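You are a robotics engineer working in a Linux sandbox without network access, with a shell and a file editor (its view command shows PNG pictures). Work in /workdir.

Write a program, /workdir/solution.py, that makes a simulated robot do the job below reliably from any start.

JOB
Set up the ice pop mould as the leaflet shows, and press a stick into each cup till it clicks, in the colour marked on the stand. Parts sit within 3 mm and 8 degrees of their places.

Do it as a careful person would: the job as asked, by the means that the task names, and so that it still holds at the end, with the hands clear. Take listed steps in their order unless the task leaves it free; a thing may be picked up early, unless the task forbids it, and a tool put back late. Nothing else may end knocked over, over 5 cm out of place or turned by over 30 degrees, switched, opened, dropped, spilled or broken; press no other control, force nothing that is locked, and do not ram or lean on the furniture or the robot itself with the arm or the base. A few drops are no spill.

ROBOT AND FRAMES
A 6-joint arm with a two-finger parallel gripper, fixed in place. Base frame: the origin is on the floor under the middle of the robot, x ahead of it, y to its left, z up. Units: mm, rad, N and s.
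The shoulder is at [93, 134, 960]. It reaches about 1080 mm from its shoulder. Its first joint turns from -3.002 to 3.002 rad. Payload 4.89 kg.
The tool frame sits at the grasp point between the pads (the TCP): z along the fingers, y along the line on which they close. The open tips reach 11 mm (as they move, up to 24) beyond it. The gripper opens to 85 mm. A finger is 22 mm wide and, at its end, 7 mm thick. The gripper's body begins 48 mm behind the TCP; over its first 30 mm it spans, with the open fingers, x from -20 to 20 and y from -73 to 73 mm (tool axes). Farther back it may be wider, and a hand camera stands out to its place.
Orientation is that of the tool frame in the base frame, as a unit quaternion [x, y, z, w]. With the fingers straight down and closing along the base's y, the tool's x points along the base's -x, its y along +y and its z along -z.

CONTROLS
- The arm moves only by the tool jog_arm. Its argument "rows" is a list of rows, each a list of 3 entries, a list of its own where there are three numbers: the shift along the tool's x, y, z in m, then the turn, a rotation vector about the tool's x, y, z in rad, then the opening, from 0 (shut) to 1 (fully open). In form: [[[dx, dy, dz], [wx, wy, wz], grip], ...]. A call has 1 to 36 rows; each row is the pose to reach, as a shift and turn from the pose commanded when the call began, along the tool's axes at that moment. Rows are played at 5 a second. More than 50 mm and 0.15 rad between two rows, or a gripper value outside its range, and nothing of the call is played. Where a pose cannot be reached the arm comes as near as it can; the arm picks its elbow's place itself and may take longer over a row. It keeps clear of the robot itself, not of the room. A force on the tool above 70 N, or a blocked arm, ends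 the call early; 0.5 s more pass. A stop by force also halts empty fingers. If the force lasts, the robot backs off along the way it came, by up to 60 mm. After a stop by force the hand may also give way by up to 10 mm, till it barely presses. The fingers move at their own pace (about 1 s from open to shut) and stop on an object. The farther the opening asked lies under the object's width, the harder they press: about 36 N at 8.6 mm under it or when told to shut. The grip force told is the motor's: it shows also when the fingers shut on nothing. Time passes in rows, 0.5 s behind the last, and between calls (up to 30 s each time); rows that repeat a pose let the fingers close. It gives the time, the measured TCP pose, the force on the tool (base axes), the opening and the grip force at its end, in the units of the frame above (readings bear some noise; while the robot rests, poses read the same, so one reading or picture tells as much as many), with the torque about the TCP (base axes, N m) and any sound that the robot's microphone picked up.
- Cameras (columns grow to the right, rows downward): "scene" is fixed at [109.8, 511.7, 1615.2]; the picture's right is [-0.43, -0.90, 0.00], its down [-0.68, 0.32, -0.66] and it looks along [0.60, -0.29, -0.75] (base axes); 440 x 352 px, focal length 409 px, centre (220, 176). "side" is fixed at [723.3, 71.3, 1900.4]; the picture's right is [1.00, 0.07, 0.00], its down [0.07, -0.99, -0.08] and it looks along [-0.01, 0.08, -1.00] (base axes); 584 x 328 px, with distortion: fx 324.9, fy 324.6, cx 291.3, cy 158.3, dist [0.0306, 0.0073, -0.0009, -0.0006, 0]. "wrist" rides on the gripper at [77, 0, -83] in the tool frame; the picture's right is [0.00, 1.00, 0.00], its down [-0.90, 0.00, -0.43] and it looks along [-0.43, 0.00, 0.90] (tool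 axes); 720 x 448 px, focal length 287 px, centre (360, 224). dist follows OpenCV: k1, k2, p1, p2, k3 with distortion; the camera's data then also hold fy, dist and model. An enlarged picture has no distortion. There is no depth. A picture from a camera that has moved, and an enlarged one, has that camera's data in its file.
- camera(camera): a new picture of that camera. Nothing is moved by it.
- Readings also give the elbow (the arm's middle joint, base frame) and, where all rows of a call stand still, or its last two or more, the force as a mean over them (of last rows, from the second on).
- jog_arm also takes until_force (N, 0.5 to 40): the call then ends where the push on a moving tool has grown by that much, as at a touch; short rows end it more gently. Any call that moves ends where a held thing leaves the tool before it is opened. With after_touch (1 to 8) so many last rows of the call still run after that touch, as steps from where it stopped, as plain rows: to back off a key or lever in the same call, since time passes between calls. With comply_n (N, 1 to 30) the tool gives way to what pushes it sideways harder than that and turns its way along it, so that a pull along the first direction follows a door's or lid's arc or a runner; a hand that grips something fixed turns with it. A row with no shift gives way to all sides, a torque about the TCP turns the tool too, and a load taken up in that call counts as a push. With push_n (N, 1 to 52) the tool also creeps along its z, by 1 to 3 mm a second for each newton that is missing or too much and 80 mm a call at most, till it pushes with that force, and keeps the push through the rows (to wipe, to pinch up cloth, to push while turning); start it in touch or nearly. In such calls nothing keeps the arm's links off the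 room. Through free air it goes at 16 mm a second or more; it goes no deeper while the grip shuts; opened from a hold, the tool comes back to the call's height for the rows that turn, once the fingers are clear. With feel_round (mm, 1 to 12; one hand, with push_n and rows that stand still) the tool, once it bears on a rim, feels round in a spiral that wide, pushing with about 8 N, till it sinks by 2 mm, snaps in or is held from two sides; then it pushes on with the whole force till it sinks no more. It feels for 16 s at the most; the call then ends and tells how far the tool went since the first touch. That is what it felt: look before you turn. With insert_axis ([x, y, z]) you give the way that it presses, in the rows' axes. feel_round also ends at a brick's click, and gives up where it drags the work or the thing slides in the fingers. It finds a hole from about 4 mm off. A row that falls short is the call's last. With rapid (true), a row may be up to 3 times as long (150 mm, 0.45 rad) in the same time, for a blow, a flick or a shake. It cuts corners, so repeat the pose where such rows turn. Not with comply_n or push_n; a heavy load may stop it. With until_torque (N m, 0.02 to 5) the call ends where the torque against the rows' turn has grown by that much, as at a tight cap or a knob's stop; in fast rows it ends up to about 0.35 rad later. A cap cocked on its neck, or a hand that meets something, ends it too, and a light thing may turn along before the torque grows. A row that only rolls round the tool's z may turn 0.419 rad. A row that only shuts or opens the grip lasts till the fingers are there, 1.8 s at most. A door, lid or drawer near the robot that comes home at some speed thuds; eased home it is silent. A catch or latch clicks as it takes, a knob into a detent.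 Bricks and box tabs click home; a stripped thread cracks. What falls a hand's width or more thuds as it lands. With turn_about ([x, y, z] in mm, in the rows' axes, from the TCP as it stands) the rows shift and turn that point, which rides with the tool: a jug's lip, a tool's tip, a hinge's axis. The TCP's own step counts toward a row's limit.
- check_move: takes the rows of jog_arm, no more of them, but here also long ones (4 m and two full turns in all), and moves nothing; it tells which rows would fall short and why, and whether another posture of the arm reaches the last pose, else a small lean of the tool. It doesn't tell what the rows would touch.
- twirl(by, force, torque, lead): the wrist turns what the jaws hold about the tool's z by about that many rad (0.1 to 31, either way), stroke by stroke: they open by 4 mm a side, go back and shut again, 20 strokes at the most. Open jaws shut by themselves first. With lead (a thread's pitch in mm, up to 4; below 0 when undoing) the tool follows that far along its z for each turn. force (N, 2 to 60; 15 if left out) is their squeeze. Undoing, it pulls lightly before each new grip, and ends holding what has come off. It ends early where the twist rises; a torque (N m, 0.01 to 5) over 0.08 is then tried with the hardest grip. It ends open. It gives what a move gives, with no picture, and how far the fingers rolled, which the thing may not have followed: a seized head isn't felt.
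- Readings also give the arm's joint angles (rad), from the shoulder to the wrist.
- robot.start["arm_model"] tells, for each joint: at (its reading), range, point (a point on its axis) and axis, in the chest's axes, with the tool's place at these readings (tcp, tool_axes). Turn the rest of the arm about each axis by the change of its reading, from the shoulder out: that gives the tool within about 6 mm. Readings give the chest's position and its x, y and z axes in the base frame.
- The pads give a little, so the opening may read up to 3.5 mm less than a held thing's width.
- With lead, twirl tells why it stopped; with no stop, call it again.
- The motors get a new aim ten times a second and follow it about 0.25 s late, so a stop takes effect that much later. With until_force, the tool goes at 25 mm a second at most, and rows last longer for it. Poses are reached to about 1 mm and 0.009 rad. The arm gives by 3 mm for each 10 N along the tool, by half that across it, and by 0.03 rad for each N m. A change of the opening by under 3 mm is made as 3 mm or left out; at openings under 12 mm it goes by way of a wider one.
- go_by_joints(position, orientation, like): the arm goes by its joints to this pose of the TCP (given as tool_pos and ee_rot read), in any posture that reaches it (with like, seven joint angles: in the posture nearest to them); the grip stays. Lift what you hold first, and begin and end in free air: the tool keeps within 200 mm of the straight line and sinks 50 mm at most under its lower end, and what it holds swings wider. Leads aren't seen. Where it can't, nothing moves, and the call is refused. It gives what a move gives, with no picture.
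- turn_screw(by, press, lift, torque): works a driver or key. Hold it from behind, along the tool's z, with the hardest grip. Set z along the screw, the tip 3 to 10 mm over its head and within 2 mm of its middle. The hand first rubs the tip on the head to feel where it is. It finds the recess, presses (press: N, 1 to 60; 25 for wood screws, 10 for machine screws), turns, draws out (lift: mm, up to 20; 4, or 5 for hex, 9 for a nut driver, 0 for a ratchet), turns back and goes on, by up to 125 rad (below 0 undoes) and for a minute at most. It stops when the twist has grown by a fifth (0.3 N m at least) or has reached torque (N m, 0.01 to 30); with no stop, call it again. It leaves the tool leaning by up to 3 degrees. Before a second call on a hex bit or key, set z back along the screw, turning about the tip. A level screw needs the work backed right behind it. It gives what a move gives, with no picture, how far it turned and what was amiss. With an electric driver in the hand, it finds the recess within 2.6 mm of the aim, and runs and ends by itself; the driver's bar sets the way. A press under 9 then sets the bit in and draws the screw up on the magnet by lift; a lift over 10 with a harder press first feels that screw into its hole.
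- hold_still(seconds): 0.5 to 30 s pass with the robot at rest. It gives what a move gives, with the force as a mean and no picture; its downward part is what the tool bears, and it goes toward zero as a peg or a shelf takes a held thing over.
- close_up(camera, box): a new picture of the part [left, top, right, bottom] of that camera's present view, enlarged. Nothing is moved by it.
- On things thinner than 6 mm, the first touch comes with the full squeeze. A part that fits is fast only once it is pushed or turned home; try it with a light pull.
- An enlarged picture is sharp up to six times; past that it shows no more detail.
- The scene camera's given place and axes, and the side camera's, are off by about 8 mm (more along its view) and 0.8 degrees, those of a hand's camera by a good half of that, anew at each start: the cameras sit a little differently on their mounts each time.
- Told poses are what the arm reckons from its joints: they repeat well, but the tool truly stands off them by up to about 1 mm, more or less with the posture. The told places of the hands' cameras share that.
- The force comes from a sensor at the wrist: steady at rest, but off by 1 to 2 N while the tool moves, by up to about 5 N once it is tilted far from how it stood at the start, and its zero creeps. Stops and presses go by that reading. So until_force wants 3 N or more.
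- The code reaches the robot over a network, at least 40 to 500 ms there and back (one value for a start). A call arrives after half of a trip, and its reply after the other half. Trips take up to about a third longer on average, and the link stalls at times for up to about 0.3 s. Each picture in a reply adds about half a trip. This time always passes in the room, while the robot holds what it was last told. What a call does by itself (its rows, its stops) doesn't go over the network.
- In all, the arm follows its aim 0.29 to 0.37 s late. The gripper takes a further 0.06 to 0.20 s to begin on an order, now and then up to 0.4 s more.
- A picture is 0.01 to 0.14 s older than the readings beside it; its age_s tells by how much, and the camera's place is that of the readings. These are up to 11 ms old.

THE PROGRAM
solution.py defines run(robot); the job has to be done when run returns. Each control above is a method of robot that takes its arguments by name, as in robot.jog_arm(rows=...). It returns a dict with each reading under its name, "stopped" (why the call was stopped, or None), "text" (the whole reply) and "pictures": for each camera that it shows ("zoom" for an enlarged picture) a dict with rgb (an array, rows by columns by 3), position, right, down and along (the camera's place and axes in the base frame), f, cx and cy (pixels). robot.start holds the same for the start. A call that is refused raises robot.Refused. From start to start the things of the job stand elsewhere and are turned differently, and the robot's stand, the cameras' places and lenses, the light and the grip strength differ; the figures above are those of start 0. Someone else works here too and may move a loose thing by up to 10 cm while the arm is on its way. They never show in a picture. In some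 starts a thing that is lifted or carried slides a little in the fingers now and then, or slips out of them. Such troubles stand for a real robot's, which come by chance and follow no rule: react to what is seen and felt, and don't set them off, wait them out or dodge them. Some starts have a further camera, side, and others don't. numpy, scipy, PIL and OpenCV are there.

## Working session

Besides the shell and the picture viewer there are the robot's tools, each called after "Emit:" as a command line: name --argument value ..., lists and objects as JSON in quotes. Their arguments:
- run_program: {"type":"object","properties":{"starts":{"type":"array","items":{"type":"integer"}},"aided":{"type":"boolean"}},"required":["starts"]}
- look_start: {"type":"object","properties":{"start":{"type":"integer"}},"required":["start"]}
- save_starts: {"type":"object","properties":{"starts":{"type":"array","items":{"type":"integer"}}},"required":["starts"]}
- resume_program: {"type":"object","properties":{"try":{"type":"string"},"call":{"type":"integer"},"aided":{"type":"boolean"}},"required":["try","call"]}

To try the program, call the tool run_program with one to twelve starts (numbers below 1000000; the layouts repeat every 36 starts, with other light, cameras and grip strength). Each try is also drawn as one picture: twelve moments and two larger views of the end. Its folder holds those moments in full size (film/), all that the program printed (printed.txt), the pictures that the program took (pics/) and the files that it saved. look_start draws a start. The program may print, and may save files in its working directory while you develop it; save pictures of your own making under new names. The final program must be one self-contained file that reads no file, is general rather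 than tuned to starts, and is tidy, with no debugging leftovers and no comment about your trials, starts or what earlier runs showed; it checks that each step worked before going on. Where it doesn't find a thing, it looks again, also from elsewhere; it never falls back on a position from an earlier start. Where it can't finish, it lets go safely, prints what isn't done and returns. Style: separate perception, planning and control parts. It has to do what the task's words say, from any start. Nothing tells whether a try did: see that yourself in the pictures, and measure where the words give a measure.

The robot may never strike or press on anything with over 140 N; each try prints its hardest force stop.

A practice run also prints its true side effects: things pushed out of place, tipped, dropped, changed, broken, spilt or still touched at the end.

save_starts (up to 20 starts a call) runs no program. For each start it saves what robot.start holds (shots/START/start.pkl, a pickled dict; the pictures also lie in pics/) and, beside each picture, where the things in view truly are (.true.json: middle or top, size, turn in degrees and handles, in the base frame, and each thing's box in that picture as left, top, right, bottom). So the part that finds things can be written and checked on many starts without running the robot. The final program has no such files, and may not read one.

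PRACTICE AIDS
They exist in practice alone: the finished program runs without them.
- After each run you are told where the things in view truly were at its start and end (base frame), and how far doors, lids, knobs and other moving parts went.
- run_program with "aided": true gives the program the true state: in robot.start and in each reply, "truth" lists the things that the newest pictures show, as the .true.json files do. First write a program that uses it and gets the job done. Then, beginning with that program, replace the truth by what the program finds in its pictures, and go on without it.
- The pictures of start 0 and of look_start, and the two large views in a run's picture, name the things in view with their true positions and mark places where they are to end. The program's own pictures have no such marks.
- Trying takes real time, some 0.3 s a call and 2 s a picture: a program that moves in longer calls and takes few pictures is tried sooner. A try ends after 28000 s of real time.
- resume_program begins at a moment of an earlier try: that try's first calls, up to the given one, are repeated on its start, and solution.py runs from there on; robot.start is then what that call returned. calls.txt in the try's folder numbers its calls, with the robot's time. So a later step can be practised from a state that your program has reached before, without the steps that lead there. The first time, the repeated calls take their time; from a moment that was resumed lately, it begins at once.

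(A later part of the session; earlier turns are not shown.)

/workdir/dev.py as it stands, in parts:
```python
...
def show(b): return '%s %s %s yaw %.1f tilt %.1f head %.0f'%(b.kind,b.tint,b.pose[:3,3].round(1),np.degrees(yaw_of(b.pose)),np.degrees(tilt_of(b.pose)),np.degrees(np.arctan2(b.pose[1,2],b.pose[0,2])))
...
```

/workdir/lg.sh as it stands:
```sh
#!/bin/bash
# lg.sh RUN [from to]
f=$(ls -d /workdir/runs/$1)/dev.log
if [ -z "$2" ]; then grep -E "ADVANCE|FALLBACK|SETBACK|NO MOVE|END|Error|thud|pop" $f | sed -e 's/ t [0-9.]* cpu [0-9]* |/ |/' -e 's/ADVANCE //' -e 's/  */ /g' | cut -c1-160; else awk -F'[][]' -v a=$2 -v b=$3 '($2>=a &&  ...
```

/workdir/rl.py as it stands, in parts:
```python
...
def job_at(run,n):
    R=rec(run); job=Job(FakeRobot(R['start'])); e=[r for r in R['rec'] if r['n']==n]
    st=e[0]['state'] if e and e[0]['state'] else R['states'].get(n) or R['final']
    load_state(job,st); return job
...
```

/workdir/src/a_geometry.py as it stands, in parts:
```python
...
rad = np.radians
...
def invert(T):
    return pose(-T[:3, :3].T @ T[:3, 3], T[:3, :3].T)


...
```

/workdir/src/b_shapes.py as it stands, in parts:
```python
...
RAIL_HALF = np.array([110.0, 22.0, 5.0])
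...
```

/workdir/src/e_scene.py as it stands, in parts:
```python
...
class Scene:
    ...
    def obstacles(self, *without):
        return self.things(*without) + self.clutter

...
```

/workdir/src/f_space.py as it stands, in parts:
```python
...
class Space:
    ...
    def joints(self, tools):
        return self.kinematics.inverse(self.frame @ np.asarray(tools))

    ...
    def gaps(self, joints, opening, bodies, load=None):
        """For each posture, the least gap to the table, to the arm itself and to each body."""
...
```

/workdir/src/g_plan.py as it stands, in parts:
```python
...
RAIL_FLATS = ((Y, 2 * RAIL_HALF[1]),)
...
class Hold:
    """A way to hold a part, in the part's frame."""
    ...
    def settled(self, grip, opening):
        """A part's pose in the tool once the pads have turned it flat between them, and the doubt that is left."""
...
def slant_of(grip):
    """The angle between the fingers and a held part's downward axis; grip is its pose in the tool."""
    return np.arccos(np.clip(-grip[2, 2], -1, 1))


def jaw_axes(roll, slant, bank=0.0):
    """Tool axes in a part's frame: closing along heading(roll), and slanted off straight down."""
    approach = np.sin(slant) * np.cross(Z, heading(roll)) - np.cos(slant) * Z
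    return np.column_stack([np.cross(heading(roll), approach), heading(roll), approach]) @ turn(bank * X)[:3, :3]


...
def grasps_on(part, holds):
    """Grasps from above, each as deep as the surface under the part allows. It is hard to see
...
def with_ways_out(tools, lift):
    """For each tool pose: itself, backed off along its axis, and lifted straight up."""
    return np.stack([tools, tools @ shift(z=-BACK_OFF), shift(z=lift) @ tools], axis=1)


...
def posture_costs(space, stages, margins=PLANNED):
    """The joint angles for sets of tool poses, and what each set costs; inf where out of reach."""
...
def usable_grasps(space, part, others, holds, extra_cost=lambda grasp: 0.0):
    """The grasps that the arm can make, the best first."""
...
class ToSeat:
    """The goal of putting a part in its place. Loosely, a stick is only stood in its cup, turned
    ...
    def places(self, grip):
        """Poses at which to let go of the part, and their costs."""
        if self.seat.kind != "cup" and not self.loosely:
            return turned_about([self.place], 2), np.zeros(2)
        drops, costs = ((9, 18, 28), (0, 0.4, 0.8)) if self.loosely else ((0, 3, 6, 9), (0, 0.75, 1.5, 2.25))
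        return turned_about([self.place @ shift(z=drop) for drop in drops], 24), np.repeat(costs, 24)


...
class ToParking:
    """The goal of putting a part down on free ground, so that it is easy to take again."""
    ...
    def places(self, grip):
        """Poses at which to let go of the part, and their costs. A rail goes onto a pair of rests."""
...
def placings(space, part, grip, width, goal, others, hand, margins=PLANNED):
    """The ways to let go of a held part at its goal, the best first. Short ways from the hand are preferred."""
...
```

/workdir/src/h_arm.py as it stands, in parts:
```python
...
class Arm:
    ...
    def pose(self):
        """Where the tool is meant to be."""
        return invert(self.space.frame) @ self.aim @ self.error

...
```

View /tmp/a.png

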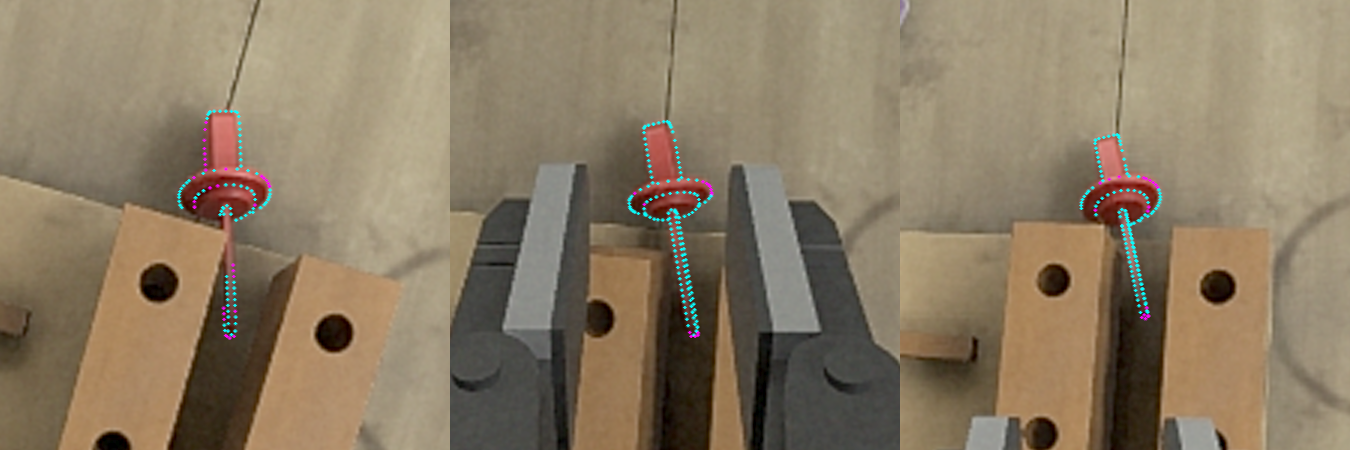

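Emit:
run_program --starts '[61,62,63,64,65,66,67,68,69,70,71,40]' --aided true

```text
start 61: the program ran to its end; ended at 1106 s after 459 calls; force stops 0; side effects: none; picture: runs/026_start61/film.png
truly, at the start (base frame, mm): blue rail middle [725.0, 393.0, 766.0], turned -45.0 degrees; blue rail middle [1044.0, 75.0, 766.0], turned -45.0 degrees; mould cup middle [590.0, 299.0, 790.0], turned -139.0 degrees; mould cup middle [509.0, 383.0, 781.0], turned 48.0 degrees; mould cup middle [874.0, 366.0, 781.0], turned -64.0 degrees; mould cup middle [586.0, 456.0, 781.0], turned -142.0 degrees; mould cup middle [547.0, 247.0, 781.0], turned -156.0 degrees; mould cup middle [649.0, 272.0, 790.0], turned 172.0 degrees; red pop stick middle [952.0, -37.0, 804.0], turned -137.0 degrees; yellow pop stick middle [836.0, -45.0, 763.0], turned 174.0 degrees; green pop stick middle [1022.0, -213.0, 763.0], turned 62.0 degrees; red pop stick middle [1117.0, 206.0, 763.0], turned 177.0 degrees; yellow pop stick middle [955.0, 57.0, 804.0], turned -45.0 degrees; green pop stick middle [953.0, -163.0, 763.0], turned 57.0 degrees
truly, at the end (base frame, mm): blue rail middle [836.0, 185.0, 828.0], turned -45.0 degrees; blue rail middle [791.0, 141.0, 828.0], turned -45.0 degrees; mould cup middle [837.0, 186.0, 804.0], turned -177.0 degrees; mould cup middle [790.0, 140.0, 804.0], turned -42.0 degrees; mould cup middle [830.0, 102.0, 804.0], turned -142.0 degrees; mould cup middle [751.0, 181.0, 804.0], turned -175.0 degrees; mould cup middle [876.0, 147.0, 804.0], turned 163.0 degrees; mould cup middle [797.0, 225.0, 804.0], turned -173.0 degrees; red pop stick middle [797.0, 225.0, 834.0], turned -45.0 degrees; yellow pop stick middle [791.0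, 140.0, 834.0], turned 136.0 degrees; green pop stick middle [830.0, 101.0, 834.0], turned -44.0 degrees; red pop stick middle [751.0, 180.0, 833.0], turned -45.0 degrees; yellow pop stick middle [837.0, 186.0, 834.0], turned -45.0 degrees; green pop stick middle [875.0, 147.0, 835.0], turned 135.0 degrees; mould board middle [838.0, 188.0, 775.0], turned -45.0 degrees; mould stand middle [813.0, 163.0, 794.0], turned -45.0 degrees
back middle cup: the move was cut short
The mould is set up.

start 62: the program ran to its end; ended at 1067 s after 383 calls; force stops 0; side effects: none; picture: runs/026_start62/film.png
truly, at the start (base frame, mm): blue rail middle [690.0, 429.0, 766.0], turned -45.0 degrees; blue rail middle [1008.0, 111.0, 766.0], turned -45.0 degrees; mould cup middle [472.0, 457.0, 781.0], turned 43.0 degrees; mould cup middle [509.0, 306.0, 781.0], turned -33.0 degrees; mould cup middle [645.0, 174.0, 781.0], turned -32.0 degrees; mould cup middle [589.0, 404.0, 790.0], turned 29.0 degrees; mould cup middle [433.0, 406.0, 781.0], turned 7.0 degrees; mould cup middle [841.0, 402.0, 781.0], turned 97.0 degrees; red pop stick middle [964.0, -129.0, 763.0], turned -36.0 degrees; yellow pop stick middle [870.0, 43.0, 804.0], turned -45.0 degrees; green pop stick middle [1063.0, -40.0, 763.0], turned 0.0 degrees; red pop stick middle [858.0, -64.0, 763.0], turned 41.0 degrees; yellow pop stick middle [919.0, 92.0, 804.0], turned -45.0 degrees; green pop stick middle [982.0, 233.0, 763.0], turned 140.0 degrees; folded orange t-shirt middle [287.0, 658.0, 771.0], turned -44.0 degrees; folded orange t-shirt middle [283.0, 659.0, 750.0], turned -46.0 degrees
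truly, at the end (base frame, mm): blue rail middle [800.0, 221.0, 828.0], turned -45.0 degrees; blue rail middle [755.0, 175.0, 828.0], turned -45.0 degrees; mould cup middle [715.0, 215.0, 804.0], turned -11.0 degrees; mould cup middle [838.0, 181.0, 804.0], turned 64.0 degrees; mould cup middle [759.0, 261.0, 804.0], turned 11.0 degrees; mould cup middle [799.0, 220.0, 804.0], turned -9.0 degrees; mould cup middle [755.0, 174.0, 804.0], turned 6.0 degrees; mould cup middle [794.0, 134.0, 804.0], turned -13.0 degrees; red pop stick middle [714.0, 215.0, 834.0], turned 134.0 degrees; yellow pop stick middle [756.0, 174.0, 835.0], turned -45.0 degrees; green pop stick middle [794.0, 134.0, 834.0], turned 135.0 degrees; red pop stick middle [759.0, 260.0, 833.0], turned -45.0 degrees; yellow pop stick middle [800.0, 220.0, 834.0], turned -44.0 degrees; green pop stick middle [838.0, 181.0, 834.0], turned -44.0 degrees
The mould is set up.

start 63: the program ran to its end; ended at 920 s after 376 calls; force stops 0; side effects: none; picture: runs/026_start63/film.png
truly, at the start (base frame, mm): blue rail middle [619.0, 429.0, 766.0], turned -45.0 degrees; blue rail middle [938.0, 110.0, 766.0], turned -45.0 degrees; mould cup middle [495.0, 529.0, 781.0], turned 115.0 degrees; mould cup middle [524.0, 373.0, 790.0], turned 93.0 degrees; mould cup middle [817.0, 271.0, 790.0], turned 166.0 degrees; mould cup middle [429.0, 460.0, 757.0], turned 38.0 degrees; mould cup middle [396.0, 372.0, 781.0], turned 39.0 degrees; mould cup middle [781.0, 392.0, 781.0], turned 106.0 degrees; red pop stick middle [1004.0, 150.0, 763.0], turned 170.0 degrees; yellow pop stick middle [639.0, 71.0, 763.0], turned 140.0 degrees; green pop stick middle [955.0, 191.0, 758.0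], turned -64.0 degrees; red pop stick middle [873.0, -143.0, 763.0], turned -156.0 degrees; yellow pop stick middle [849.0, 92.0, 804.0], turned -45.0 degrees; green pop stick middle [981.0, -44.0, 763.0], turned -131.0 degrees; mould stand middle [707.0, 198.0, 794.0], turned -45.0 degrees; mould board middle [732.0, 223.0, 775.0], turned -45.0 degrees
truly, at the end (base frame, mm): blue rail middle [730.0, 220.0, 828.0], turned -45.0 degrees; blue rail middle [685.0, 175.0, 828.0], turned -45.0 degrees; mould cup middle [685.0, 175.0, 804.0], turned 76.0 degrees; mould cup middle [730.0, 220.0, 804.0], turned 93.0 degrees; mould cup middle [689.0, 260.0, 804.0], turned -174.0 degrees; mould cup middle [724.0, 136.0, 804.0], turned -71.0 degrees; mould cup middle [646.0, 214.0, 804.0], turned 29.0 degrees; mould cup middle [770.0, 181.0, 804.0], turned 153.0 degrees; red pop stick middle [646.0, 213.0, 834.0], turned -45.0 degrees; yellow pop stick middle [686.0, 174.0, 833.0], turned -44.0 degrees; green pop stick middle [771.0, 180.0, 834.0], turned -45.0 degrees; red pop stick middle [689.0, 260.0, 834.0], turned 134.0 degrees; yellow pop stick middle [730.0, 221.0, 833.0], turned -45.0 degrees; green pop stick middle [724.0, 135.0, 833.0], turned -45.0 degrees; mould stand middle [707.0, 198.0, 794.0], turned -45.0 degrees; orange t-shirt middle [487.0, 742.0, 777.0], its own corners (two of the hem, then the upper outer ends) [[430.0, 687.0, 742.0], [474.0, 746.0, 741.0], [587.0, 711.0, 741.0], [390.0, 763.0, 741.0]], the middle of its top edge [555.0, 792.0, 745.0], 19% lying open
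The mould is set up.

start 64: the program ran to its end; ended at 1264 s after 472 calls; force stops 0; side effects: none; picture: runs/026_start64/film.png
truly, at the start (base frame, mm): blue rail middle [655.0, 323.0, 766.0], turned -45.0 degrees; blue rail middle [973.0, 4.0, 766.0], turned -45.0 degrees; mould cup middle [445.0, 362.0, 781.0], turned 41.0 degrees; mould cup middle [466.0, 291.0, 790.0], turned -147.0 degrees; mould cup middle [834.0, 273.0, 781.0], turned -130.0 degrees; mould cup middle [416.0, 257.0, 781.0], turned 141.0 degrees; mould cup middle [496.0, 400.0, 781.0], turned -160.0 degrees; mould cup middle [867.0, 222.0, 756.0], turned 143.0 degrees; red pop stick middle [900.0, -90.0, 804.0], turned -73.0 degrees; yellow pop stick middle [777.0, -102.0, 760.0], turned 140.0 degrees; green pop stick middle [898.0, -191.0, 763.0], turned -53.0 degrees; red pop stick middle [1020.0, -133.0, 763.0], turned 38.0 degrees; yellow pop stick middle [884.0, -14.0, 804.0], turned -45.0 degrees; green pop stick middle [976.0, -210.0, 763.0], turned 55.0 degrees; mould stand middle [742.0, 92.0, 794.0], turned -45.0 degrees; mould board middle [767.0, 117.0, 775.0], turned -45.0 degrees
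truly, at the end (base frame, mm): blue rail middle [765.0, 114.0, 828.0], turned -45.0 degrees; blue rail middle [720.0, 69.0, 828.0], turned 135.0 degrees; mould cup middle [680.0, 107.0, 804.0], turned 94.0 degrees; mould cup middle [724.0, 154.0, 804.0], turned 172.0 degrees; mould cup middle [765.0, 115.0, 804.0], turned -150.0 degrees; mould cup middle [720.0, 68.0, 804.0], turned 9.0 degrees; mould cup middle [805.0, 75.0, 804.0], turned 67.0 degrees; mould cup middle [760.0, 29.0, 804.0], turned 24.0 degrees; red pop stick middle [725.0, 153.0, 834.0], turned -44.0 degrees; yellow pop stick middle [720.0, 68.0, 834.0], turned 135.0 degrees; green pop stick middle [804.0, 75.0, 834.0], turned 135.0 degrees; red pop stick middle [680.0, 107.0, 833.0], turned -45.0 degrees; yellow pop stick middle [765.0, 115.0, 834.0], turned -44.0 degrees; green pop stick middle [760.0, 29.0, 833.0], turned 136.0 degrees
front rail: a rail did not come up
back middle stick: a stick did not come up
The mould is set up.

start 65: the program ran to its end; ended at 1051 s after 393 calls; force stops 0; side effects: none; picture: runs/026_start65/film.png
truly, at the start (base frame, mm): blue rail middle [619.0, 358.0, 766.0], turned -45.0 degrees; blue rail middle [938.0, 40.0, 766.0], turned -45.0 degrees; mould cup middle [368.0, 279.0, 781.0], turned 49.0 degrees; mould cup middle [416.0, 245.0, 781.0], turned -158.0 degrees; mould cup middle [513.0, 157.0, 781.0], turned 85.0 degrees; mould cup middle [397.0, 368.0, 781.0], turned -120.0 degrees; mould cup middle [493.0, 364.0, 790.0], turned 50.0 degrees; mould cup middle [839.0, 157.0, 790.0], turned -125.0 degrees; red pop stick middle [956.0, 128.0, 762.0], turned 129.0 degrees; yellow pop stick middle [675.0, -17.0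, 763.0], turned -159.0 degrees; green pop stick middle [877.0, -165.0, 763.0], turned 128.0 degrees; red pop stick middle [750.0, -115.0, 763.0], turned 146.0 degrees; yellow pop stick middle [826.0, -5.0, 799.0], turned -74.0 degrees; green pop stick middle [1008.0, -104.0, 763.0], turned 26.0 degrees; folded orange t-shirt middle [216.0, 587.0, 771.0], turned -44.0 degrees; folded orange t-shirt middle [213.0, 588.0, 750.0], turned -46.0 degrees
truly, at the end (base frame, mm): blue rail middle [730.0, 150.0, 828.0], turned -45.0 degrees; blue rail middle [685.0, 104.0, 828.0], turned -45.0 degrees; mould cup middle [725.0, 63.0, 804.0], turned -27.0 degrees; mould cup middle [645.0, 145.0, 804.0], turned -148.0 degrees; mould cup middle [690.0, 189.0, 804.0], turned 172.0 degrees; mould cup middle [685.0, 104.0, 804.0], turned -178.0 degrees; mould cup middle [769.0, 110.0, 804.0], turned -65.0 degrees; mould cup middle [730.0, 150.0, 804.0], turned -159.0 degrees; red pop stick middle [646.0, 144.0, 835.0], turned -45.0 degrees; yellow pop stick middle [685.0, 103.0, 833.0], turned -45.0 degrees; green pop stick middle [726.0, 63.0, 833.0], turned -46.0 degrees; red pop stick middle [691.0, 189.0, 834.0], turned -46.0 degrees; yellow pop stick middle [731.0, 149.0, 834.0], turned -45.0 degrees; green pop stick middle [768.0, 111.0, 833.0], turned 135.0 degrees; mould board middle [732.0, 152.0, 775.0], turned -45.0 degrees; mould stand middle [707.0, 127.0, 794.0], turned -45.0 degrees
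back middle cup: the move was cut short
The mould is set up.

start 66: the program ran to its end; ended at 900 s after 367 calls; force stops 0; side effects: none; picture: runs/026_start66/film.png
truly, at the start (base frame, mm): blue rail middle [619.0, 358.0, 766.0], turned -45.0 degrees; blue rail middle [938.0, 40.0, 766.0], turned -45.0 degrees; mould cup middle [428.0, 391.0, 781.0], turned -65.0 degrees; mould cup middle [479.0, 269.0, 790.0], turned 161.0 degrees; mould cup middle [752.0, 330.0, 781.0], turned -118.0 degrees; mould cup middle [388.0, 288.0, 756.0], turned -31.0 degrees; mould cup middle [479.0, 434.0, 781.0], turned 117.0 degrees; mould cup middle [817.0, 184.0, 790.0], turned -132.0 degrees; red pop stick middle [1035.0, 58.0, 763.0], turned 174.0 degrees; yellow pop stick middle [745.0, -85.0, 763.0], turned 94.0 degrees; green pop stick middle [869.0, -47.0, 799.0], turned 31.0 degrees; red pop stick middle [842.0, -211.0, 763.0], turned -140.0 degrees; yellow pop stick middle [849.0, 21.0, 804.0], turned -45.0 degrees; green pop stick middle [957.0, -153.0, 763.0], turned 16.0 degrees; mould stand middle [707.0, 127.0, 794.0], turned -45.0 degrees; mould board middle [732.0, 152.0, 775.0], turned -45.0 degrees
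truly, at the end (base frame, mm): blue rail middle [730.0, 150.0, 828.0], turned -45.0 degrees; blue rail middle [685.0, 104.0, 828.0], turned -45.0 degrees; mould cup middle [686.0, 104.0, 804.0], turned -121.0 degrees; mould cup middle [644.0, 144.0, 804.0], turned 118.0 degrees; mould cup middle [691.0, 189.0, 804.0], turned -147.0 degrees; mould cup middle [725.0, 64.0, 804.0], turned -121.0 degrees; mould cup middle [770.0, 111.0, 804.0], turned 54.0 degrees; mould cup middle [730.0, 150.0, 804.0], turned -130.0 degrees; red pop stick middle [645.0, 143.0, 834.0], turned 135.0 degrees; yellow pop stick middle [687.0, 104.0, 835.0], turned -45.0 degrees; green pop stick middle [770.0, 111.0, 834.0], turned -45.0 degrees; red pop stick middle [690.0, 190.0, 834.0], turned 135.0 degrees; yellow pop stick middle [730.0, 149.0, 834.0], turned -45.0 degrees; green pop stick middle [725.0, 64.0, 834.0], turned -45.0 degrees; mould stand middle [707.0, 127.0, 794.0], turned -45.0 degrees
The mould is set up.

start 67: the program ran to its end; ended at 1042 s after 401 calls; force stops 0; side effects: none; picture: runs/026_start67/film.png
truly, at the start (base frame, mm): blue rail middle [655.0, 252.0, 766.0], turned -45.0 degrees; blue rail middle [973.0, -66.0, 766.0], turned -45.0 degrees; mould cup middle [403.0, 190.0, 781.0], turned -137.0 degrees; mould cup middle [436.0, 135.0, 781.0], turned -51.0 degrees; mould cup middle [762.0, 247.0, 781.0], turned -5.0 degrees; mould cup middle [414.0, 265.0, 781.0], turned -70.0 degrees; mould cup middle [522.0, 335.0, 781.0], turned 122.0 degrees; mould cup middle [520.0, 57.0, 781.0], turned 84.0 degrees; red pop stick middle [808.0, -248.0, 763.0], turned 38.0 degrees; yellow pop stick middle [740.0, -130.0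, 763.0], turned -38.0 degrees; green pop stick middle [954.0, -205.0, 799.0], turned -44.0 degrees; red pop stick middle [902.0, -152.0, 799.0], turned -143.0 degrees; yellow pop stick middle [660.0, -47.0, 763.0], turned -43.0 degrees; green pop stick middle [941.0, 83.0, 763.0], turned 104.0 degrees; mould stand middle [742.0, 21.0, 794.0], turned -45.0 degrees; mould board middle [767.0, 46.0, 775.0], turned -45.0 degrees
truly, at the end (base frame, mm): blue rail middle [765.0, 43.0, 828.0], turned -45.0 degrees; blue rail middle [720.0, -2.0, 828.0], turned 135.0 degrees; mould cup middle [760.0, -42.0, 804.0], turned 93.0 degrees; mould cup middle [805.0, 4.0, 804.0], turned 0.0 degrees; mould cup middle [725.0, 82.0, 804.0], turned -29.0 degrees; mould cup middle [720.0, -2.0, 804.0], turned -130.0 degrees; mould cup middle [680.0, 37.0, 804.0], turned 117.0 degrees; mould cup middle [765.0, 42.0, 804.0], turned 46.0 degrees; red pop stick middle [681.0, 37.0, 834.0], turned -45.0 degrees; yellow pop stick middle [721.0, -3.0, 834.0], turned -45.0 degrees; green pop stick middle [805.0, 4.0, 833.0], turned -45.0 degrees; red pop stick middle [725.0, 82.0, 834.0], turned -45.0 degrees; yellow pop stick middle [765.0, 42.0, 834.0], turned 135.0 degrees; green pop stick middle [760.0, -43.0, 833.0], turned 135.0 degrees; mould stand middle [743.0, 21.0, 794.0], turned -45.0 degrees
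The mould is set up.

start 68: the program ran to its end; ended at 803 s after 281 calls; force stops 1, the hardest at 70 N; side effects: none; picture: runs/026_start68/film.png
truly, at the start (base frame, mm): blue rail middle [725.0, 393.0, 766.0], turned -45.0 degrees; blue rail middle [1044.0, 75.0, 766.0], turned -45.0 degrees; mould cup middle [562.0, 482.0, 781.0], turned 177.0 degrees; mould cup middle [500.0, 306.0, 781.0], turned 45.0 degrees; mould cup middle [680.0, 320.0, 790.0], turned -58.0 degrees; mould cup middle [587.0, 247.0, 781.0], turned -58.0 degrees; mould cup middle [469.0, 371.0, 781.0], turned -177.0 degrees; mould cup middle [780.0, 448.0, 781.0], turned -97.0 degrees; red pop stick middle [1072.0, 167.0, 763.0], turned 30.0 degrees; yellow pop stick middle [826.0, -25.0, 763.0], turned 161.0 degrees; green pop stick middle [937.0, -119.0, 763.0], turned 92.0 degrees; red pop stick middle [1009.0, -132.0, 763.0], turned -153.0 degrees; yellow pop stick middle [955.0, 57.0, 804.0], turned -45.0 degrees; green pop stick middle [870.0, -84.0, 763.0], turned 145.0 degrees; folded orange t-shirt middle [322.0, 622.0, 771.0], turned -44.0 degrees; folded orange t-shirt middle [319.0, 623.0, 750.0], turned -46.0 degrees
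truly, at the end (base frame, mm): blue rail middle [836.0, 185.0, 828.0], turned -45.0 degrees; blue rail middle [1044.0, 75.0, 766.0], turned -45.0 degrees; mould cup middle [562.0, 482.0, 781.0], turned 177.0 degrees; mould cup middle [875.0, 144.0, 804.0], turned 147.0 degrees; mould cup middle [796.0, 224.0, 804.0], turned -81.0 degrees; mould cup middle [836.0, 185.0, 804.0], turned -78.0 degrees; mould cup middle [469.0, 371.0, 781.0], turned -177.0 degrees; mould cup middle [780.0, 448.0, 781.0], turned -97.0 degrees; red pop stick middle [1072.0, 167.0, 763.0], turned 30.0 degrees; yellow pop stick middle [826.0, -25.0, 763.0], turned 161.0 degrees; green pop stick middle [937.0, -119.0, 763.0], turned 92.0 degrees; red pop stick middle [796.0, 225.0, 833.0], turned 135.0 degrees; yellow pop stick middle [837.0, 184.0, 834.0], turned -45.0 degrees; green pop stick middle [876.0, 144.0, 833.0], turned -45.0 degrees; folded orange t-shirt middle [322.0, 622.0, 771.0], turned -44.0 degrees; folded orange t-shirt middle [319.0, 623.0, 750.0], turned -46.0 degrees
front rail: no way is found to bring a part there
Not done: front rail, front left cup, front middle cup, front right cup, front left stick, front middle stick, front right stick.

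start 69: the program ran to its end; ended at 1319 s after 470 calls; force stops 0; side effects: none; picture: runs/026_start69/film.png
truly, at the start (base frame, mm): blue rail middle [690.0, 429.0, 766.0], turned -45.0 degrees; blue rail middle [1008.0, 111.0, 766.0], turned -45.0 degrees; mould cup middle [515.0, 310.0, 781.0], turned 45.0 degrees; mould cup middle [443.0, 371.0, 781.0], turned -55.0 degrees; mould cup middle [889.0, 342.0, 781.0], turned -46.0 degrees; mould cup middle [531.0, 524.0, 781.0], turned -134.0 degrees; mould cup middle [506.0, 463.0, 781.0], turned 168.0 degrees; mould cup middle [859.0, 287.0, 790.0], turned -140.0 degrees; red pop stick middle [862.0, -102.0, 763.0], turned -176.0 degrees; yellow pop stick middle [818.0, -9.0, 763.0], turned 95.0 degrees; green pop stick middle [893.0, -72.0, 763.0], turned -104.0 degrees; red pop stick middle [1082.0, 105.0, 763.0], turned -44.0 degrees; yellow pop stick middle [750.0, 47.0, 763.0], turned 81.0 degrees; green pop stick middle [974.0, -139.0, 763.0], turned -111.0 degrees; folded orange t-shirt middle [287.0, 658.0, 771.0], turned -44.0 degrees; folded orange t-shirt middle [283.0, 659.0, 750.0], turned -46.0 degrees
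truly, at the end (base frame, mm): blue rail middle [800.0, 222.0, 828.0], turned -45.0 degrees; blue rail middle [755.0, 176.0, 828.0], turned 135.0 degrees; mould cup middle [801.0, 222.0, 804.0], turned -90.0 degrees; mould cup middle [839.0, 182.0, 804.0], turned 176.0 degrees; mould cup middle [796.0, 136.0, 804.0], turned -65.0 degrees; mould cup middle [756.0, 177.0, 804.0], turned 101.0 degrees; mould cup middle [714.0, 216.0, 804.0], turned 130.0 degrees; mould cup middle [761.0, 260.0, 804.0], turned -124.0 degrees; red pop stick middle [760.0, 261.0, 834.0], turned 135.0 degrees; yellow pop stick middle [756.0, 177.0, 834.0], turned 136.0 degrees; green pop stick middle [796.0, 135.0, 834.0], turned -45.0 degrees; red pop stick middle [715.0, 215.0, 835.0], turned -45.0 degrees; yellow pop stick middle [800.0, 222.0, 834.0], turned 135.0 degrees; green pop stick middle [840.0, 182.0, 834.0], turned 135.0 degrees; mould board middle [803.0, 223.0, 775.0], turned -45.0 degrees; mould stand middle [778.0, 198.0, 794.0], turned -45.0 degrees
The mould is set up.

start 70: the program ran to its end; ended at 1045 s after 368 calls; force stops 0; side effects: none; picture: runs/026_start70/film.png
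truly, at the start (base frame, mm): blue rail middle [690.0, 358.0, 766.0], turned -45.0 degrees; blue rail middle [1008.0, 40.0, 766.0], turned -45.0 degrees; mould cup middle [505.0, 429.0, 781.0], turned 164.0 degrees; mould cup middle [608.0, 289.0, 790.0], turned -133.0 degrees; mould cup middle [559.0, 173.0, 781.0], turned -145.0 degrees; mould cup middle [544.0, 341.0, 790.0], turned 67.0 degrees; mould cup middle [454.0, 265.0, 781.0], turned -55.0 degrees; mould cup middle [830.0, 243.0, 790.0], turned 23.0 degrees; red pop stick middle [965.0, -25.0, 804.0], turned -45.0 degrees; yellow pop stick middle [844.0, -90.0, 763.0], turned -92.0 degrees; green pop stick middle [972.0, -184.0, 763.0], turned 10.0 degrees; red pop stick middle [985.0, -94.0, 799.0], turned 80.0 degrees; yellow pop stick middle [883.0, 8.0, 799.0], turned -79.0 degrees; green pop stick middle [904.0, -149.0, 763.0], turned -85.0 degrees; mould stand middle [778.0, 127.0, 794.0], turned -45.0 degrees
truly, at the end (base frame, mm): blue rail middle [801.0, 149.0, 828.0], turned -45.0 degrees; blue rail middle [755.0, 104.0, 828.0], turned -45.0 degrees; mould cup middle [755.0, 104.0, 804.0], turned 162.0 degrees; mould cup middle [801.0, 150.0, 804.0], turned -118.0 degrees; mould cup middle [716.0, 143.0, 804.0], turned -122.0 degrees; mould cup middle [841.0, 110.0, 804.0], turned 41.0 degrees; mould cup middle [796.0, 64.0, 804.0], turned 160.0 degrees; mould cup middle [760.0, 189.0, 804.0], turned 19.0 degrees; red pop stick middle [760.0, 189.0, 833.0], turned -46.0 degrees; yellow pop stick middle [756.0, 104.0, 834.0], turned -46.0 degrees; green pop stick middle [795.0, 65.0, 834.0], turned 135.0 degrees; red pop stick middle [716.0, 142.0, 833.0], turned 135.0 degrees; yellow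 pop stick middle [802.0, 149.0, 834.0], turned -45.0 degrees; green pop stick middle [841.0, 110.0, 834.0], turned 135.0 degrees; mould stand middle [778.0, 127.0, 794.0], turned -45.0 degrees
The mould is set up.

start 71: the program ran to its end; ended at 1274 s after 494 calls; force stops 0; side effects: none; picture: runs/026_start71/film.png
truly, at the start (base frame, mm): blue rail middle [690.0, 429.0, 766.0], turned -45.0 degrees; blue rail middle [1008.0, 110.0, 766.0], turned -45.0 degrees; mould cup middle [547.0, 377.0, 790.0], turned 80.0 degrees; mould cup middle [467.0, 431.0, 781.0], turned -54.0 degrees; mould cup middle [921.0, 311.0, 781.0], turned 162.0 degrees; mould cup middle [450.0, 358.0, 781.0], turned -157.0 degrees; mould cup middle [600.0, 433.0, 790.0], turned -122.0 degrees; mould cup middle [549.0, 224.0, 781.0], turned -47.0 degrees; red pop stick middle [1029.0, 201.0, 763.0], turned -43.0 degrees; yellow pop stick middle [814.0, -6.0, 763.0], turned 1.0 degrees; green pop stick middle [937.0, -106.0, 763.0], turned 12.0 degrees; red pop stick middle [1005.0, -54.0, 773.0], turned -46.0 degrees; yellow pop stick middle [711.0, 101.0, 763.0], turned -88.0 degrees; green pop stick middle [886.0, -76.0, 763.0], turned 45.0 degrees; folded orange t-shirt middle [287.0, 658.0, 771.0], turned -44.0 degrees; folded orange t-shirt middle [284.0, 659.0, 750.0], turned -46.0 degrees
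truly, at the end (base frame, mm): blue rail middle [801.0, 220.0, 828.0], turned -45.0 degrees; blue rail middle [755.0, 176.0, 828.0], turned -45.0 degrees; mould cup middle [802.0, 221.0, 804.0], turned 19.0 degrees; mould cup middle [754.0, 176.0, 804.0], turned 13.0 degrees; mould cup middle [793.0, 136.0, 804.0], turned 169.0 degrees; mould cup middle [716.0, 215.0, 804.0], turned -143.0 degrees; mould cup middle [840.0, 179.0, 804.0], turned 179.0 degrees; mould cup middle [762.0, 260.0, 804.0], turned -7.0 degrees; red pop stick middle [761.0, 260.0, 834.0], turned 135.0 degrees; yellow pop stick middle [754.0, 175.0, 834.0], turned -46.0 degrees; green pop stick middle [793.0, 136.0, 834.0], turned -46.0 degrees; red pop stick middle [716.0, 215.0, 833.0], turned 135.0 degrees; yellow pop stick middle [802.0, 221.0, 833.0], turned 135.0 degrees; green pop stick middle [840.0, 179.0, 835.0], turned 135.0 degrees; mould board middle [803.0, 223.0, 775.0], turned -45.0 degrees; mould stand middle [778.0, 198.0, 794.0], turned -45.0 degrees
back right stick: a stick did not come up
The mould is set up.

start 40: the program ran to its end; ended at 907 s after 377 calls; force stops 0; side effects: none; picture: runs/026_start40/film.png
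truly, at the start (base frame, mm): blue rail middle [584.0, 393.0, 766.0], turned -45.0 degrees; blue rail middle [902.0, 75.0, 766.0], turned -45.0 degrees; mould cup middle [520.0, 376.0, 790.0], turned -124.0 degrees; mould cup middle [412.0, 460.0, 781.0], turned 6.0 degrees; mould cup middle [520.0, 132.0, 781.0], turned -64.0 degrees; mould cup middle [383.0, 276.0, 781.0], turned -52.0 degrees; mould cup middle [327.0, 340.0, 781.0], turned 170.0 degrees; mould cup middle [558.0, 269.0, 790.0], turned -55.0 degrees; red pop stick middle [859.0, 11.0, 804.0], turned -45.0 degrees; yellow pop stick middle [719.0, -29.0, 763.0], turned 118.0 degrees; green pop stick middle [967.0, -75.0, 763.0], turned -103.0 degrees; red pop stick middle [916.0, -216.0, 763.0], turned 82.0 degrees; yellow pop stick middle [632.0, 24.0, 763.0], turned -11.0 degrees; green pop stick middle [777.0, -127.0, 763.0], turned 135.0 degrees; folded orange t-shirt middle [181.0, 622.0, 771.0], turned -44.0 degrees; folded orange t-shirt middle [177.0, 623.0, 750.0], turned -46.0 degrees
truly, at the end (base frame, mm): blue rail middle [694.0, 185.0, 828.0], turned -45.0 degrees; blue rail middle [648.0, 140.0, 828.0], turned 135.0 degrees; mould cup middle [693.0, 184.0, 804.0], turned -160.0 degrees; mould cup middle [688.0, 101.0, 804.0], turned -70.0 degrees; mould cup middle [733.0, 145.0, 804.0], turned -23.0 degrees; mould cup middle [648.0, 141.0, 804.0], turned -104.0 degrees; mould cup middle [608.0, 179.0, 804.0], turned 53.0 degrees; mould cup middle [654.0, 224.0, 804.0], turned -52.0 degrees; red pop stick middle [654.0, 224.0, 834.0], turned -45.0 degrees; yellow pop stick middle [648.0, 140.0, 833.0], turned -45.0 degrees; green pop stick middle [732.0, 146.0, 834.0], turned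 134.0 degrees; red pop stick middle [608.0, 179.0, 834.0], turned 135.0 degrees; yellow pop stick middle [693.0, 184.0, 834.0], turned -45.0 degrees; green pop stick middle [688.0, 100.0, 834.0], turned -45.0 degrees; mould stand middle [672.0, 163.0, 794.0], turned -45.0 degrees; mould board middle [697.0, 187.0, 775.0], turned -45.0 degrees
The mould is set up.
```

```bash
cd /workdir; for s in 61 62 63 64 65 66 67 68 69 70 71 40; do echo "$s: $(grep -c ADVANCE runs/026_start$s/dev.log) moves, $(grep -c FALLBACK runs/026_start$s/dev.log) fallb, $(grep SETBACK runs/026_start$s/dev.log | sed 's/SETBACK //' | tr '\n' ';') $(grep END runs/026_start$s/dev.log)"; done; ./lg.sh 026_start68 | head -20; grep -n "70 N\|blocked\|stopped" runs/026_start68/dev.log | grep -v "force$" | head; grep -m1 -A14 SURVEY runs/026_start68/dev.log | cut -c1-100
```

```text
61: 24 moves, 1 fallb, [116] the move was cut short;[342] the stick lies otherwise than it seemed; [459] END cpu 159
62: 20 moves, 0 fallb,  [383] END cpu 149
63: 19 moves, 0 fallb,  [376] END cpu 137
64: 24 moves, 0 fallb, [48] a rail did not come up;[228] a stick did not come up; [472] END cpu 209
65: 20 moves, 0 fallb, [80] the move was cut short; [393] END cpu 178
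66: 19 moves, 0 fallb, [265] the stick lies otherwise than it seemed; [367] END cpu 141
67: 21 moves, 0 fallb,  [401] END cpu 163
68: 9 moves, 0 fallb,  [281] END cpu 130
69: 25 moves, 0 fallb, [406] the stick lies otherwise than it seemed; [470] END cpu 201
70: 19 moves, 0 fallb,  [368] END cpu 146
71: 26 moves, 0 fallb, [282] a stick did not come up; [494] END cpu 196
40: 21 moves, 0 fallb, [243] the stick lies otherwise than it seemed;[246] the stick lies otherwise than it seemed; [377] END cpu 165
[25] back rail | rail blue [-225.4 101.6 25.1] yaw 0.0 tilt 0.3 head -107 -> ToSeat cost 1.3+0.7 w 44/58 slant 10 lean 10/10
[41] NO MOVE
[63] NO MOVE
[84] NO MOVE
[106] NO MOVE
[106] back left cup | cup white [-204.9 17.4 8.3] yaw 97.1 tilt 0.2 head -154 -> ToSeat cost 0.4+2.1 w 39/54 slant 0 lean 0/0
[122] back middle cup | cup white [-220. -99.6 -0.6] yaw 80.7 tilt 0.2 head -113 -> ToSeat cost 0.4+2.2 w 39/54 slant 0 lean 0/0
[138] back right cup | cup white [-323.2 -119.9 -0.8] yaw -29.2 tilt 0.0 head -146 -> ToSeat cost 0.4+2.4 w 39/54 slant 0 lean 0/0
[175] back left stick | stick red [343.6 -79.5 20.6] yaw -122.9 tilt 108.7 head -106 -> ToParking cost 0.9+3.6 w 14/40 slant 97 lean 11/10
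[191] back left stick | stick red [-400.2 145.5 18.5] yaw 0.9 tilt 106.3 head -0 -> ToSeat cost 3.6+2.9 w 12/40 slant 67 lean 39/68
[208] back middle stick | stick yellow [175.2 25.4 77.4] yaw -179.8 tilt 1.2 head -118 -> ToSeat cost 0.7+0.6 w 12/26 slant 8 lean 8/7
[225] back right stick | stick green [ 204.4 -135.6 19.7] yaw 10.4 tilt 107.5 head -169 -> ToSeat loosely cost 7.6+3.1 w 17/24 slant 75 lean 36/75
[243] back right stick | stick green [ 55.1 32.2 118.5] yaw 121.5 tilt 1.0 head -72 -> ToSeat in place cost 0.2+1.4 w 12/26 slant 0 lean 1/0
[281] END cpu 130
233:[255]     jog 14 {'until_force': 37.5} t 731.3 [ 55.1  32.7 134.7] F [-0.5 -2.3  3.2] op 11.9 ff 34.0 heard: snap / stops so far: 1, the hardest at 70 N / stopped in row 14: the force on the tool passed its limit at 70 N (the readings are from after the stop)
234:[256]     jog 3 {} t 733.2 [ 54.8  32.9 134.7] F [-0.6 -0.   3.5] op 20.7 ff 0.2 stops so far: 1, the hardest at 70 N
235:[257]     jog 8 {'until_force': 10.0} t 736.7 [ 54.6  32.7 183.4] F [ 0.6 -1.5 -0.1] op 20.7 ff 0.0 stops so far: 1, the hardest at 70 N
240:[259]     jog 3 {} t 739.0 [ 55.3  34.4 188.3] F [-0.1 -0.6  0.6] op 20.7 ff 0.1 stops so far: 1, the hardest at 70 N
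241:[260]     jog 36 {} t 747.2 [   8.  -205.   217.4] F [-0.6 -1.1  0.3] op 20.7 ff 0.2 stops so far: 1, the hardest at 70 N
242:[261]     jog 8 {} t 749.7 [   1.2 -241.1  221.7] F [-0.4 -0.8  0.4] op 20.7 ff 0.0 stops so far: 1, the hardest at 70 N
243:[263]     jog 13 {} t 753.8 [ 311.  -185.   287.9] F [-1.1 -0.1 -0.3] op 20.7 ff 0.1 stops so far: 1, the hardest at 70 N
244:[265]     jog 36 {} t 762.4 [231.9  -7.9 295.9] F [-0.4 -1.6  1. ] op 20.7 ff 0.1 stops so far: 1, the hardest at 70 N
245:[266]     jog 8 {} t 764.9 [220.2  17.6 296.6] F [ 0.6 -1.8  0.9] op 20.7 ff 0.1 stops so far: 1, the hardest at 70 N
246:[268]     jog 10 {} t 768.3 [ 16.4 100.7 290. ] F [ 1.3 -2.5  1.3] op 20.7 ff 0.0 stops so far: 1, the hardest at 70 N
[25] SURVEY 10 views; marks ['red', 'yellow', 'green'] seated 0 loose 14 board [0. 0.] yaw -0.0
[25]       rail blue [-225.4  101.6   25.1] yaw 0.0 tilt 0.3 head -107
[25]       rail blue [225.2 101.8  26. ] yaw 0.0 tilt 0.2 head -118
[25]       stick red [183.  197.4  19.9] yaw 74.6 tilt 107.1 head 75
[25]       stick red [344.  -79.4  19.5] yaw -115.8 tilt 107.0 head -107
[25]       stick yellow [175.1  25.6  76.7] yaw 178.6 tilt 1.6 head -111
[25]       stick yellow [ 132.  -127.5   19.5] yaw -152.2 tilt 107.1 head -153
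[25]       stick green [ 204.3 -135.5   19.3] yaw 17.2 tilt 106.8 head -170
[25]       stick green [ 279.1 -103.6   19.5] yaw 130.6 tilt 106.5 head 137
[25]       cup white [-391.7  -95.9   -0.9] yaw 23.1 tilt 0.1 head 66
[25]       cup white [-403.8   48.7   -0.9] yaw 56.1 tilt 0.2 head -70
[25]       cup white [-323.3 -119.7   -0.8] yaw -29.2 tilt 0.1 head -176
[25]       cup white [-225.3  179.1   -0.5] yaw -68.3 tilt 0.3 head -121
[25]       cup white [-205.3   17.6    8.4] yaw 97.1 tilt 0.1 head -130
[25]       cup white [-220.2  -99.6   -0.5] yaw 80.7 tilt 0.1 head -129
```

```bash
cd /workdir && ./lg.sh 026_start68 243 258; cat > t22.py <<'E'
exec(open('/workdir/rl.py').read())
run='026_start68'; job=job_at(run,63); sc=job.scene; sp=job.space; pl=job.planner
part=[p for p in sc.loose if p.kind=='rail'][0]; others=sc.obstacles(part); print(sp.shoulder,show(part))
gs=grasps_on(part,rail_holds); j,c=posture_costs(sp,with_ways_out(np.array([g.tool for g in gs]),40)); ok=np.flatnonzero(np.isfinite(c)); print(len(gs),len(ok))
import collections
G=sp.gaps(j[ok,0],52,others); names=['table','own']+[b.kind+str(b.tint)+str(b.pose[:2,3].round()) for b in others]
print(collections.Counter(names[i] for i in G.argmin(1))); print(np.sort(G.min(1))[::-1][:10])
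us=usable_grasps(sp,part,others,rail_holds); print(len(us),[(g.hold.point[0],round(np.degrees(slant_of(g.hold.axes))),round(g.cost,1)) for g in us[:10]])
seat=sc.seats[1]
for goal in (ToSeat(seat,sc.stand),ToParking(sp,sc,part)):
    for g in us[:6]:
        grip=invert(g.tool)@part.pose; print(type(goal).__name__,len(goal.places(grip)[0]),len(placings(sp,part,grip,44,goal,others,g.tool)))
E
OMP_NUM_THREADS=1 python3 t22.py
```

```text
[243] ADVANCE back right stick cpu 120 | stick green [ 55.1 32.2 118.5] yaw 121.5 tilt 1.0 head -72 -> ToSeat in place cost 0.2+1.4 w 12/26 slant 0 lean 1/0
[244] jog 3 {} [ 90.6 -28.6 190. ] F [-1.9 -0.6 0.2] op 25.8 ff 0.1 
[246] confirm True stick green [ 55.8 30.4 119. ] yaw 120.6 tilt 0.8 head -68 moved [-1.9 0.3 0.6 0.1 0.2 -1. ] edges 0.92/88 share 0.99/0.81
[248] jog 6 { 5.0} [ 55.1 30.9 150.6] F [-0.1 -1.6 0.5] op 25.8 ff 0.0 
[249] jog 3 {} [ 55.1 31. 150.4] F [ 0. -1.4 0.8] op 11.9 ff 33.8 
[251] jog 5 { 18.0} [ 55.7 32. 140.6] F [ 0.6 -2.6 7.4] op 11.9 ff 34.1 
[252] jog 6 { 6.6} [ 55.6 32. 138.8] F [ 0.4 -0.9 0.5] op 11.9 ff 34.1 stopped in row 6: force
[253] jog 10 { 23.5} [ 56.1 32.3 138.6] F [ 1.7 -0.8 2.8] op 11.9 ff 33.8 stopped in row 10: force
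[254] jog 12 { 31.2} [ 55.1 32.5 138.3] F [ 0.2 -1.1 4.5] op 11.9 ff 33.9 stopped in row 12: force
[255] jog 14 { 37.5} [ 55.1 32.7 134.7] F [-0.5 -2.3 3.2] op 11.9 ff 34.0 heard: snap / stops so far: 1, the hardest at 70 N / stopped in row 14: the force on the tool pa
[256] jog 3 {} [ 54.8 32.9 134.7] F [-0.6 -0. 3.5] op 20.7 ff 0.2 stops so far: 1, the hardest at 70 N
[257] jog 8 { 10.0} [ 54.6 32.7 183.4] F [ 0.6 -1.5 -0.1] op 20.7 ff 0.0 stops so far: 1, the hardest at 70 N
[258] confirm True stick green [ 56.4 31.2 103.7] yaw 179.8 tilt 0.7 head -155 moved [-1. 1.3 0.3 -0.3 0.6 -0.2] edges 0.90/88 share 0.99/0.67
[258] SEATED back right stick
[258] mould True [-0.6 -0.6 8.5] yaw -0.21
[258] follow [-0.5 -0.1 8.7]
[-417.73 -648.23  220.21] rail blue [225.2 101.8  26. ] yaw 0 tilt 0.2 head -118
3586 878
Counter({'railblue[-0. 32.]': 350, 'boardwood[0. 0.]': 280, 'standwhite[-0.  0.]': 126, 'stickyellow[175.  26.]': 78, 'stickred[183. 197.]': 44})
[-0.11 -0.11 -0.11 -0.11 -0.68 -0.68 -0.68 -0.68 -1.6  -1.6 ]
0 []
```

```bash
cd /workdir && grep "ADVANCE.*rail" runs/026_start61/dev.log runs/025_start{45,59,60}/dev.log | cut -d'|' -f2; cat > t22.py <<'E'
exec(open('/workdir/rl.py').read())
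run='026_start68'; job=job_at(run,63); sc=job.scene; sp=job.space; pl=job.planner
part=[p for p in sc.loose if p.kind=='rail'][0]; others=sc.obstacles(part)
def holds(part):
    for x, slant, bank, depth in itertools.product((-55,-68,-80,-92,-100,55,68,80,92,100), range(-60, 61, 5),(0, -4, 4, -8, 8,-12,12,-16,16,-20,20), (8.0, 3.5)):
        yield Hold((x, 0, 0), jaw_axes(np.pi / 2, rad(slant), rad(bank)), 2 * RAIL_HALF[1], depth, (x / 45) ** 2 + (bank / 6) ** 2, RAIL_FLATS)
def d(g):
    a=g.hold.axes; return 'x%d slant %.0f bank %.0f op %d c %.1f'%(g.hold.point[0],np.degrees(np.arctan2(a[0,2],-a[2,2])),np.degrees(np.arcsin(a[1,2])),g.opening,g.cost)
print('without rail',[d(g) for g in usable_grasps(sp,part,sc.obstacles(part,*sc.seated),rail_holds)[:4]])
t=time.time(); us=usable_grasps(sp,part,others,holds); print(len(us),time.time()-t); seat=sc.seats[1]
for g in us[:14]:
    grip,_=g.hold.settled(invert(g.tool)@part.pose,44); print(d(g),sp.gaps(sp.joints(g.tool),g.opening,others).min().round(1),[len(placings(sp,part,grip,44,goal,others,g.tool)) for goal in (ToSeat(seat,sc.stand),ToParking(sp,sc,part))])
E
OMP_NUM_THREADS=1 python3 t22.py
```

```text
 stick red [192.6 239.2  19.3] yaw 39.7 tilt 109.8 head -44 -> ToParking disc cost 6.1+3.5 w 4/18 slant 90 lean 42/17
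 rail blue [-225.5  101.5   26.1] yaw 0.0 tilt 0.1 head -102 -> ToSeat  cost 0.4+0.6 w 44/58 slant 0 lean 0/0
 rail blue [225.  101.7  26.1] yaw 0.0 tilt 0.3 head -93 -> ToParking  cost 6.5+2.0 w 44/52 slant 41 lean 41/40
 rail blue [-225.5  101.5   25.4] yaw -0.1 tilt 0.1 head -126 -> ToSeat  cost 0.7+2.8 w 44/58 slant 0 lean 0/0
 rail blue [-225.4  101.6   26.2] yaw 0.0 tilt 0.1 head 85 -> ToSeat  cost 0.4+0.6 w 44/58 slant 0 lean 0/0
 rail blue [225.  101.7  26.1] yaw -0.0 tilt 0.1 head -77 -> ToSeat  cost 6.7+3.5 w 44/58 slant 11 lean 11/10
 rail blue [-225.4  101.5   25.9] yaw 0.0 tilt 0.2 head 91 -> ToSeat  cost 0.7+0.6 w 44/58 slant 0 lean 0/0
 rail blue [225.1 101.8  25.9] yaw -0.0 tilt 0.5 head -89 -> ToParking  cost 6.5+2.3 w 44/52 slant 41 lean 41/40
 rail blue [-224.2  101.5   25.9] yaw 0.0 tilt 0.1 head 141 -> ToSeat  cost 1.0+2.8 w 44/58 slant 0 lean 0/0
 rail blue [-225.4  101.2   26.5] yaw 0.1 tilt 0.1 head 69 -> ToSeat  cost 0.4+0.6 w 44/58 slant 0 lean 0/0
 rail blue [225.  101.7  26.1] yaw 0.0 tilt 0.2 head -83 -> ToSeat  cost 7.3+3.6 w 44/58 slant 11 lean 11/10
without rail []
22 6.282835245132446
x-68 slant 20 bank -4 op 58 c 6.5 1.7 [2, 5]
x-68 slant 20 bank -4 op 58 c 6.5 1.7 [2, 5]
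x-68 slant 20 bank -4 op 52 c 7.0 2.5 [2, 5]
x-68 slant 20 bank -4 op 52 c 7.0 2.5 [2, 5]
x-92 slant 0 bank 4 op 58 c 8.9 0.8 [0, 4]
x-92 slant 0 bank 4 op 58 c 8.9 0.8 [0, 4]
x-92 slant 0 bank 8 op 58 c 9.4 0.8 [0, 4]
x-92 slant 0 bank 8 op 58 c 9.4 0.8 [0, 4]
x-92 slant 0 bank 4 op 58 c 9.5 0.8 [2, 4]
x-92 slant 0 bank 4 op 58 c 9.5 0.8 [2, 4]
x-92 slant 0 bank 4 op 52 c 9.7 0.8 [0, 4]
x-92 slant 0 bank 4 op 52 c 9.7 0.8 [0, 4]
x-92 slant 0 bank 8 op 58 c 9.9 0.8 [2, 4]
x-92 slant 0 bank 8 op 58 c 9.9 0.8 [2, 4]
```

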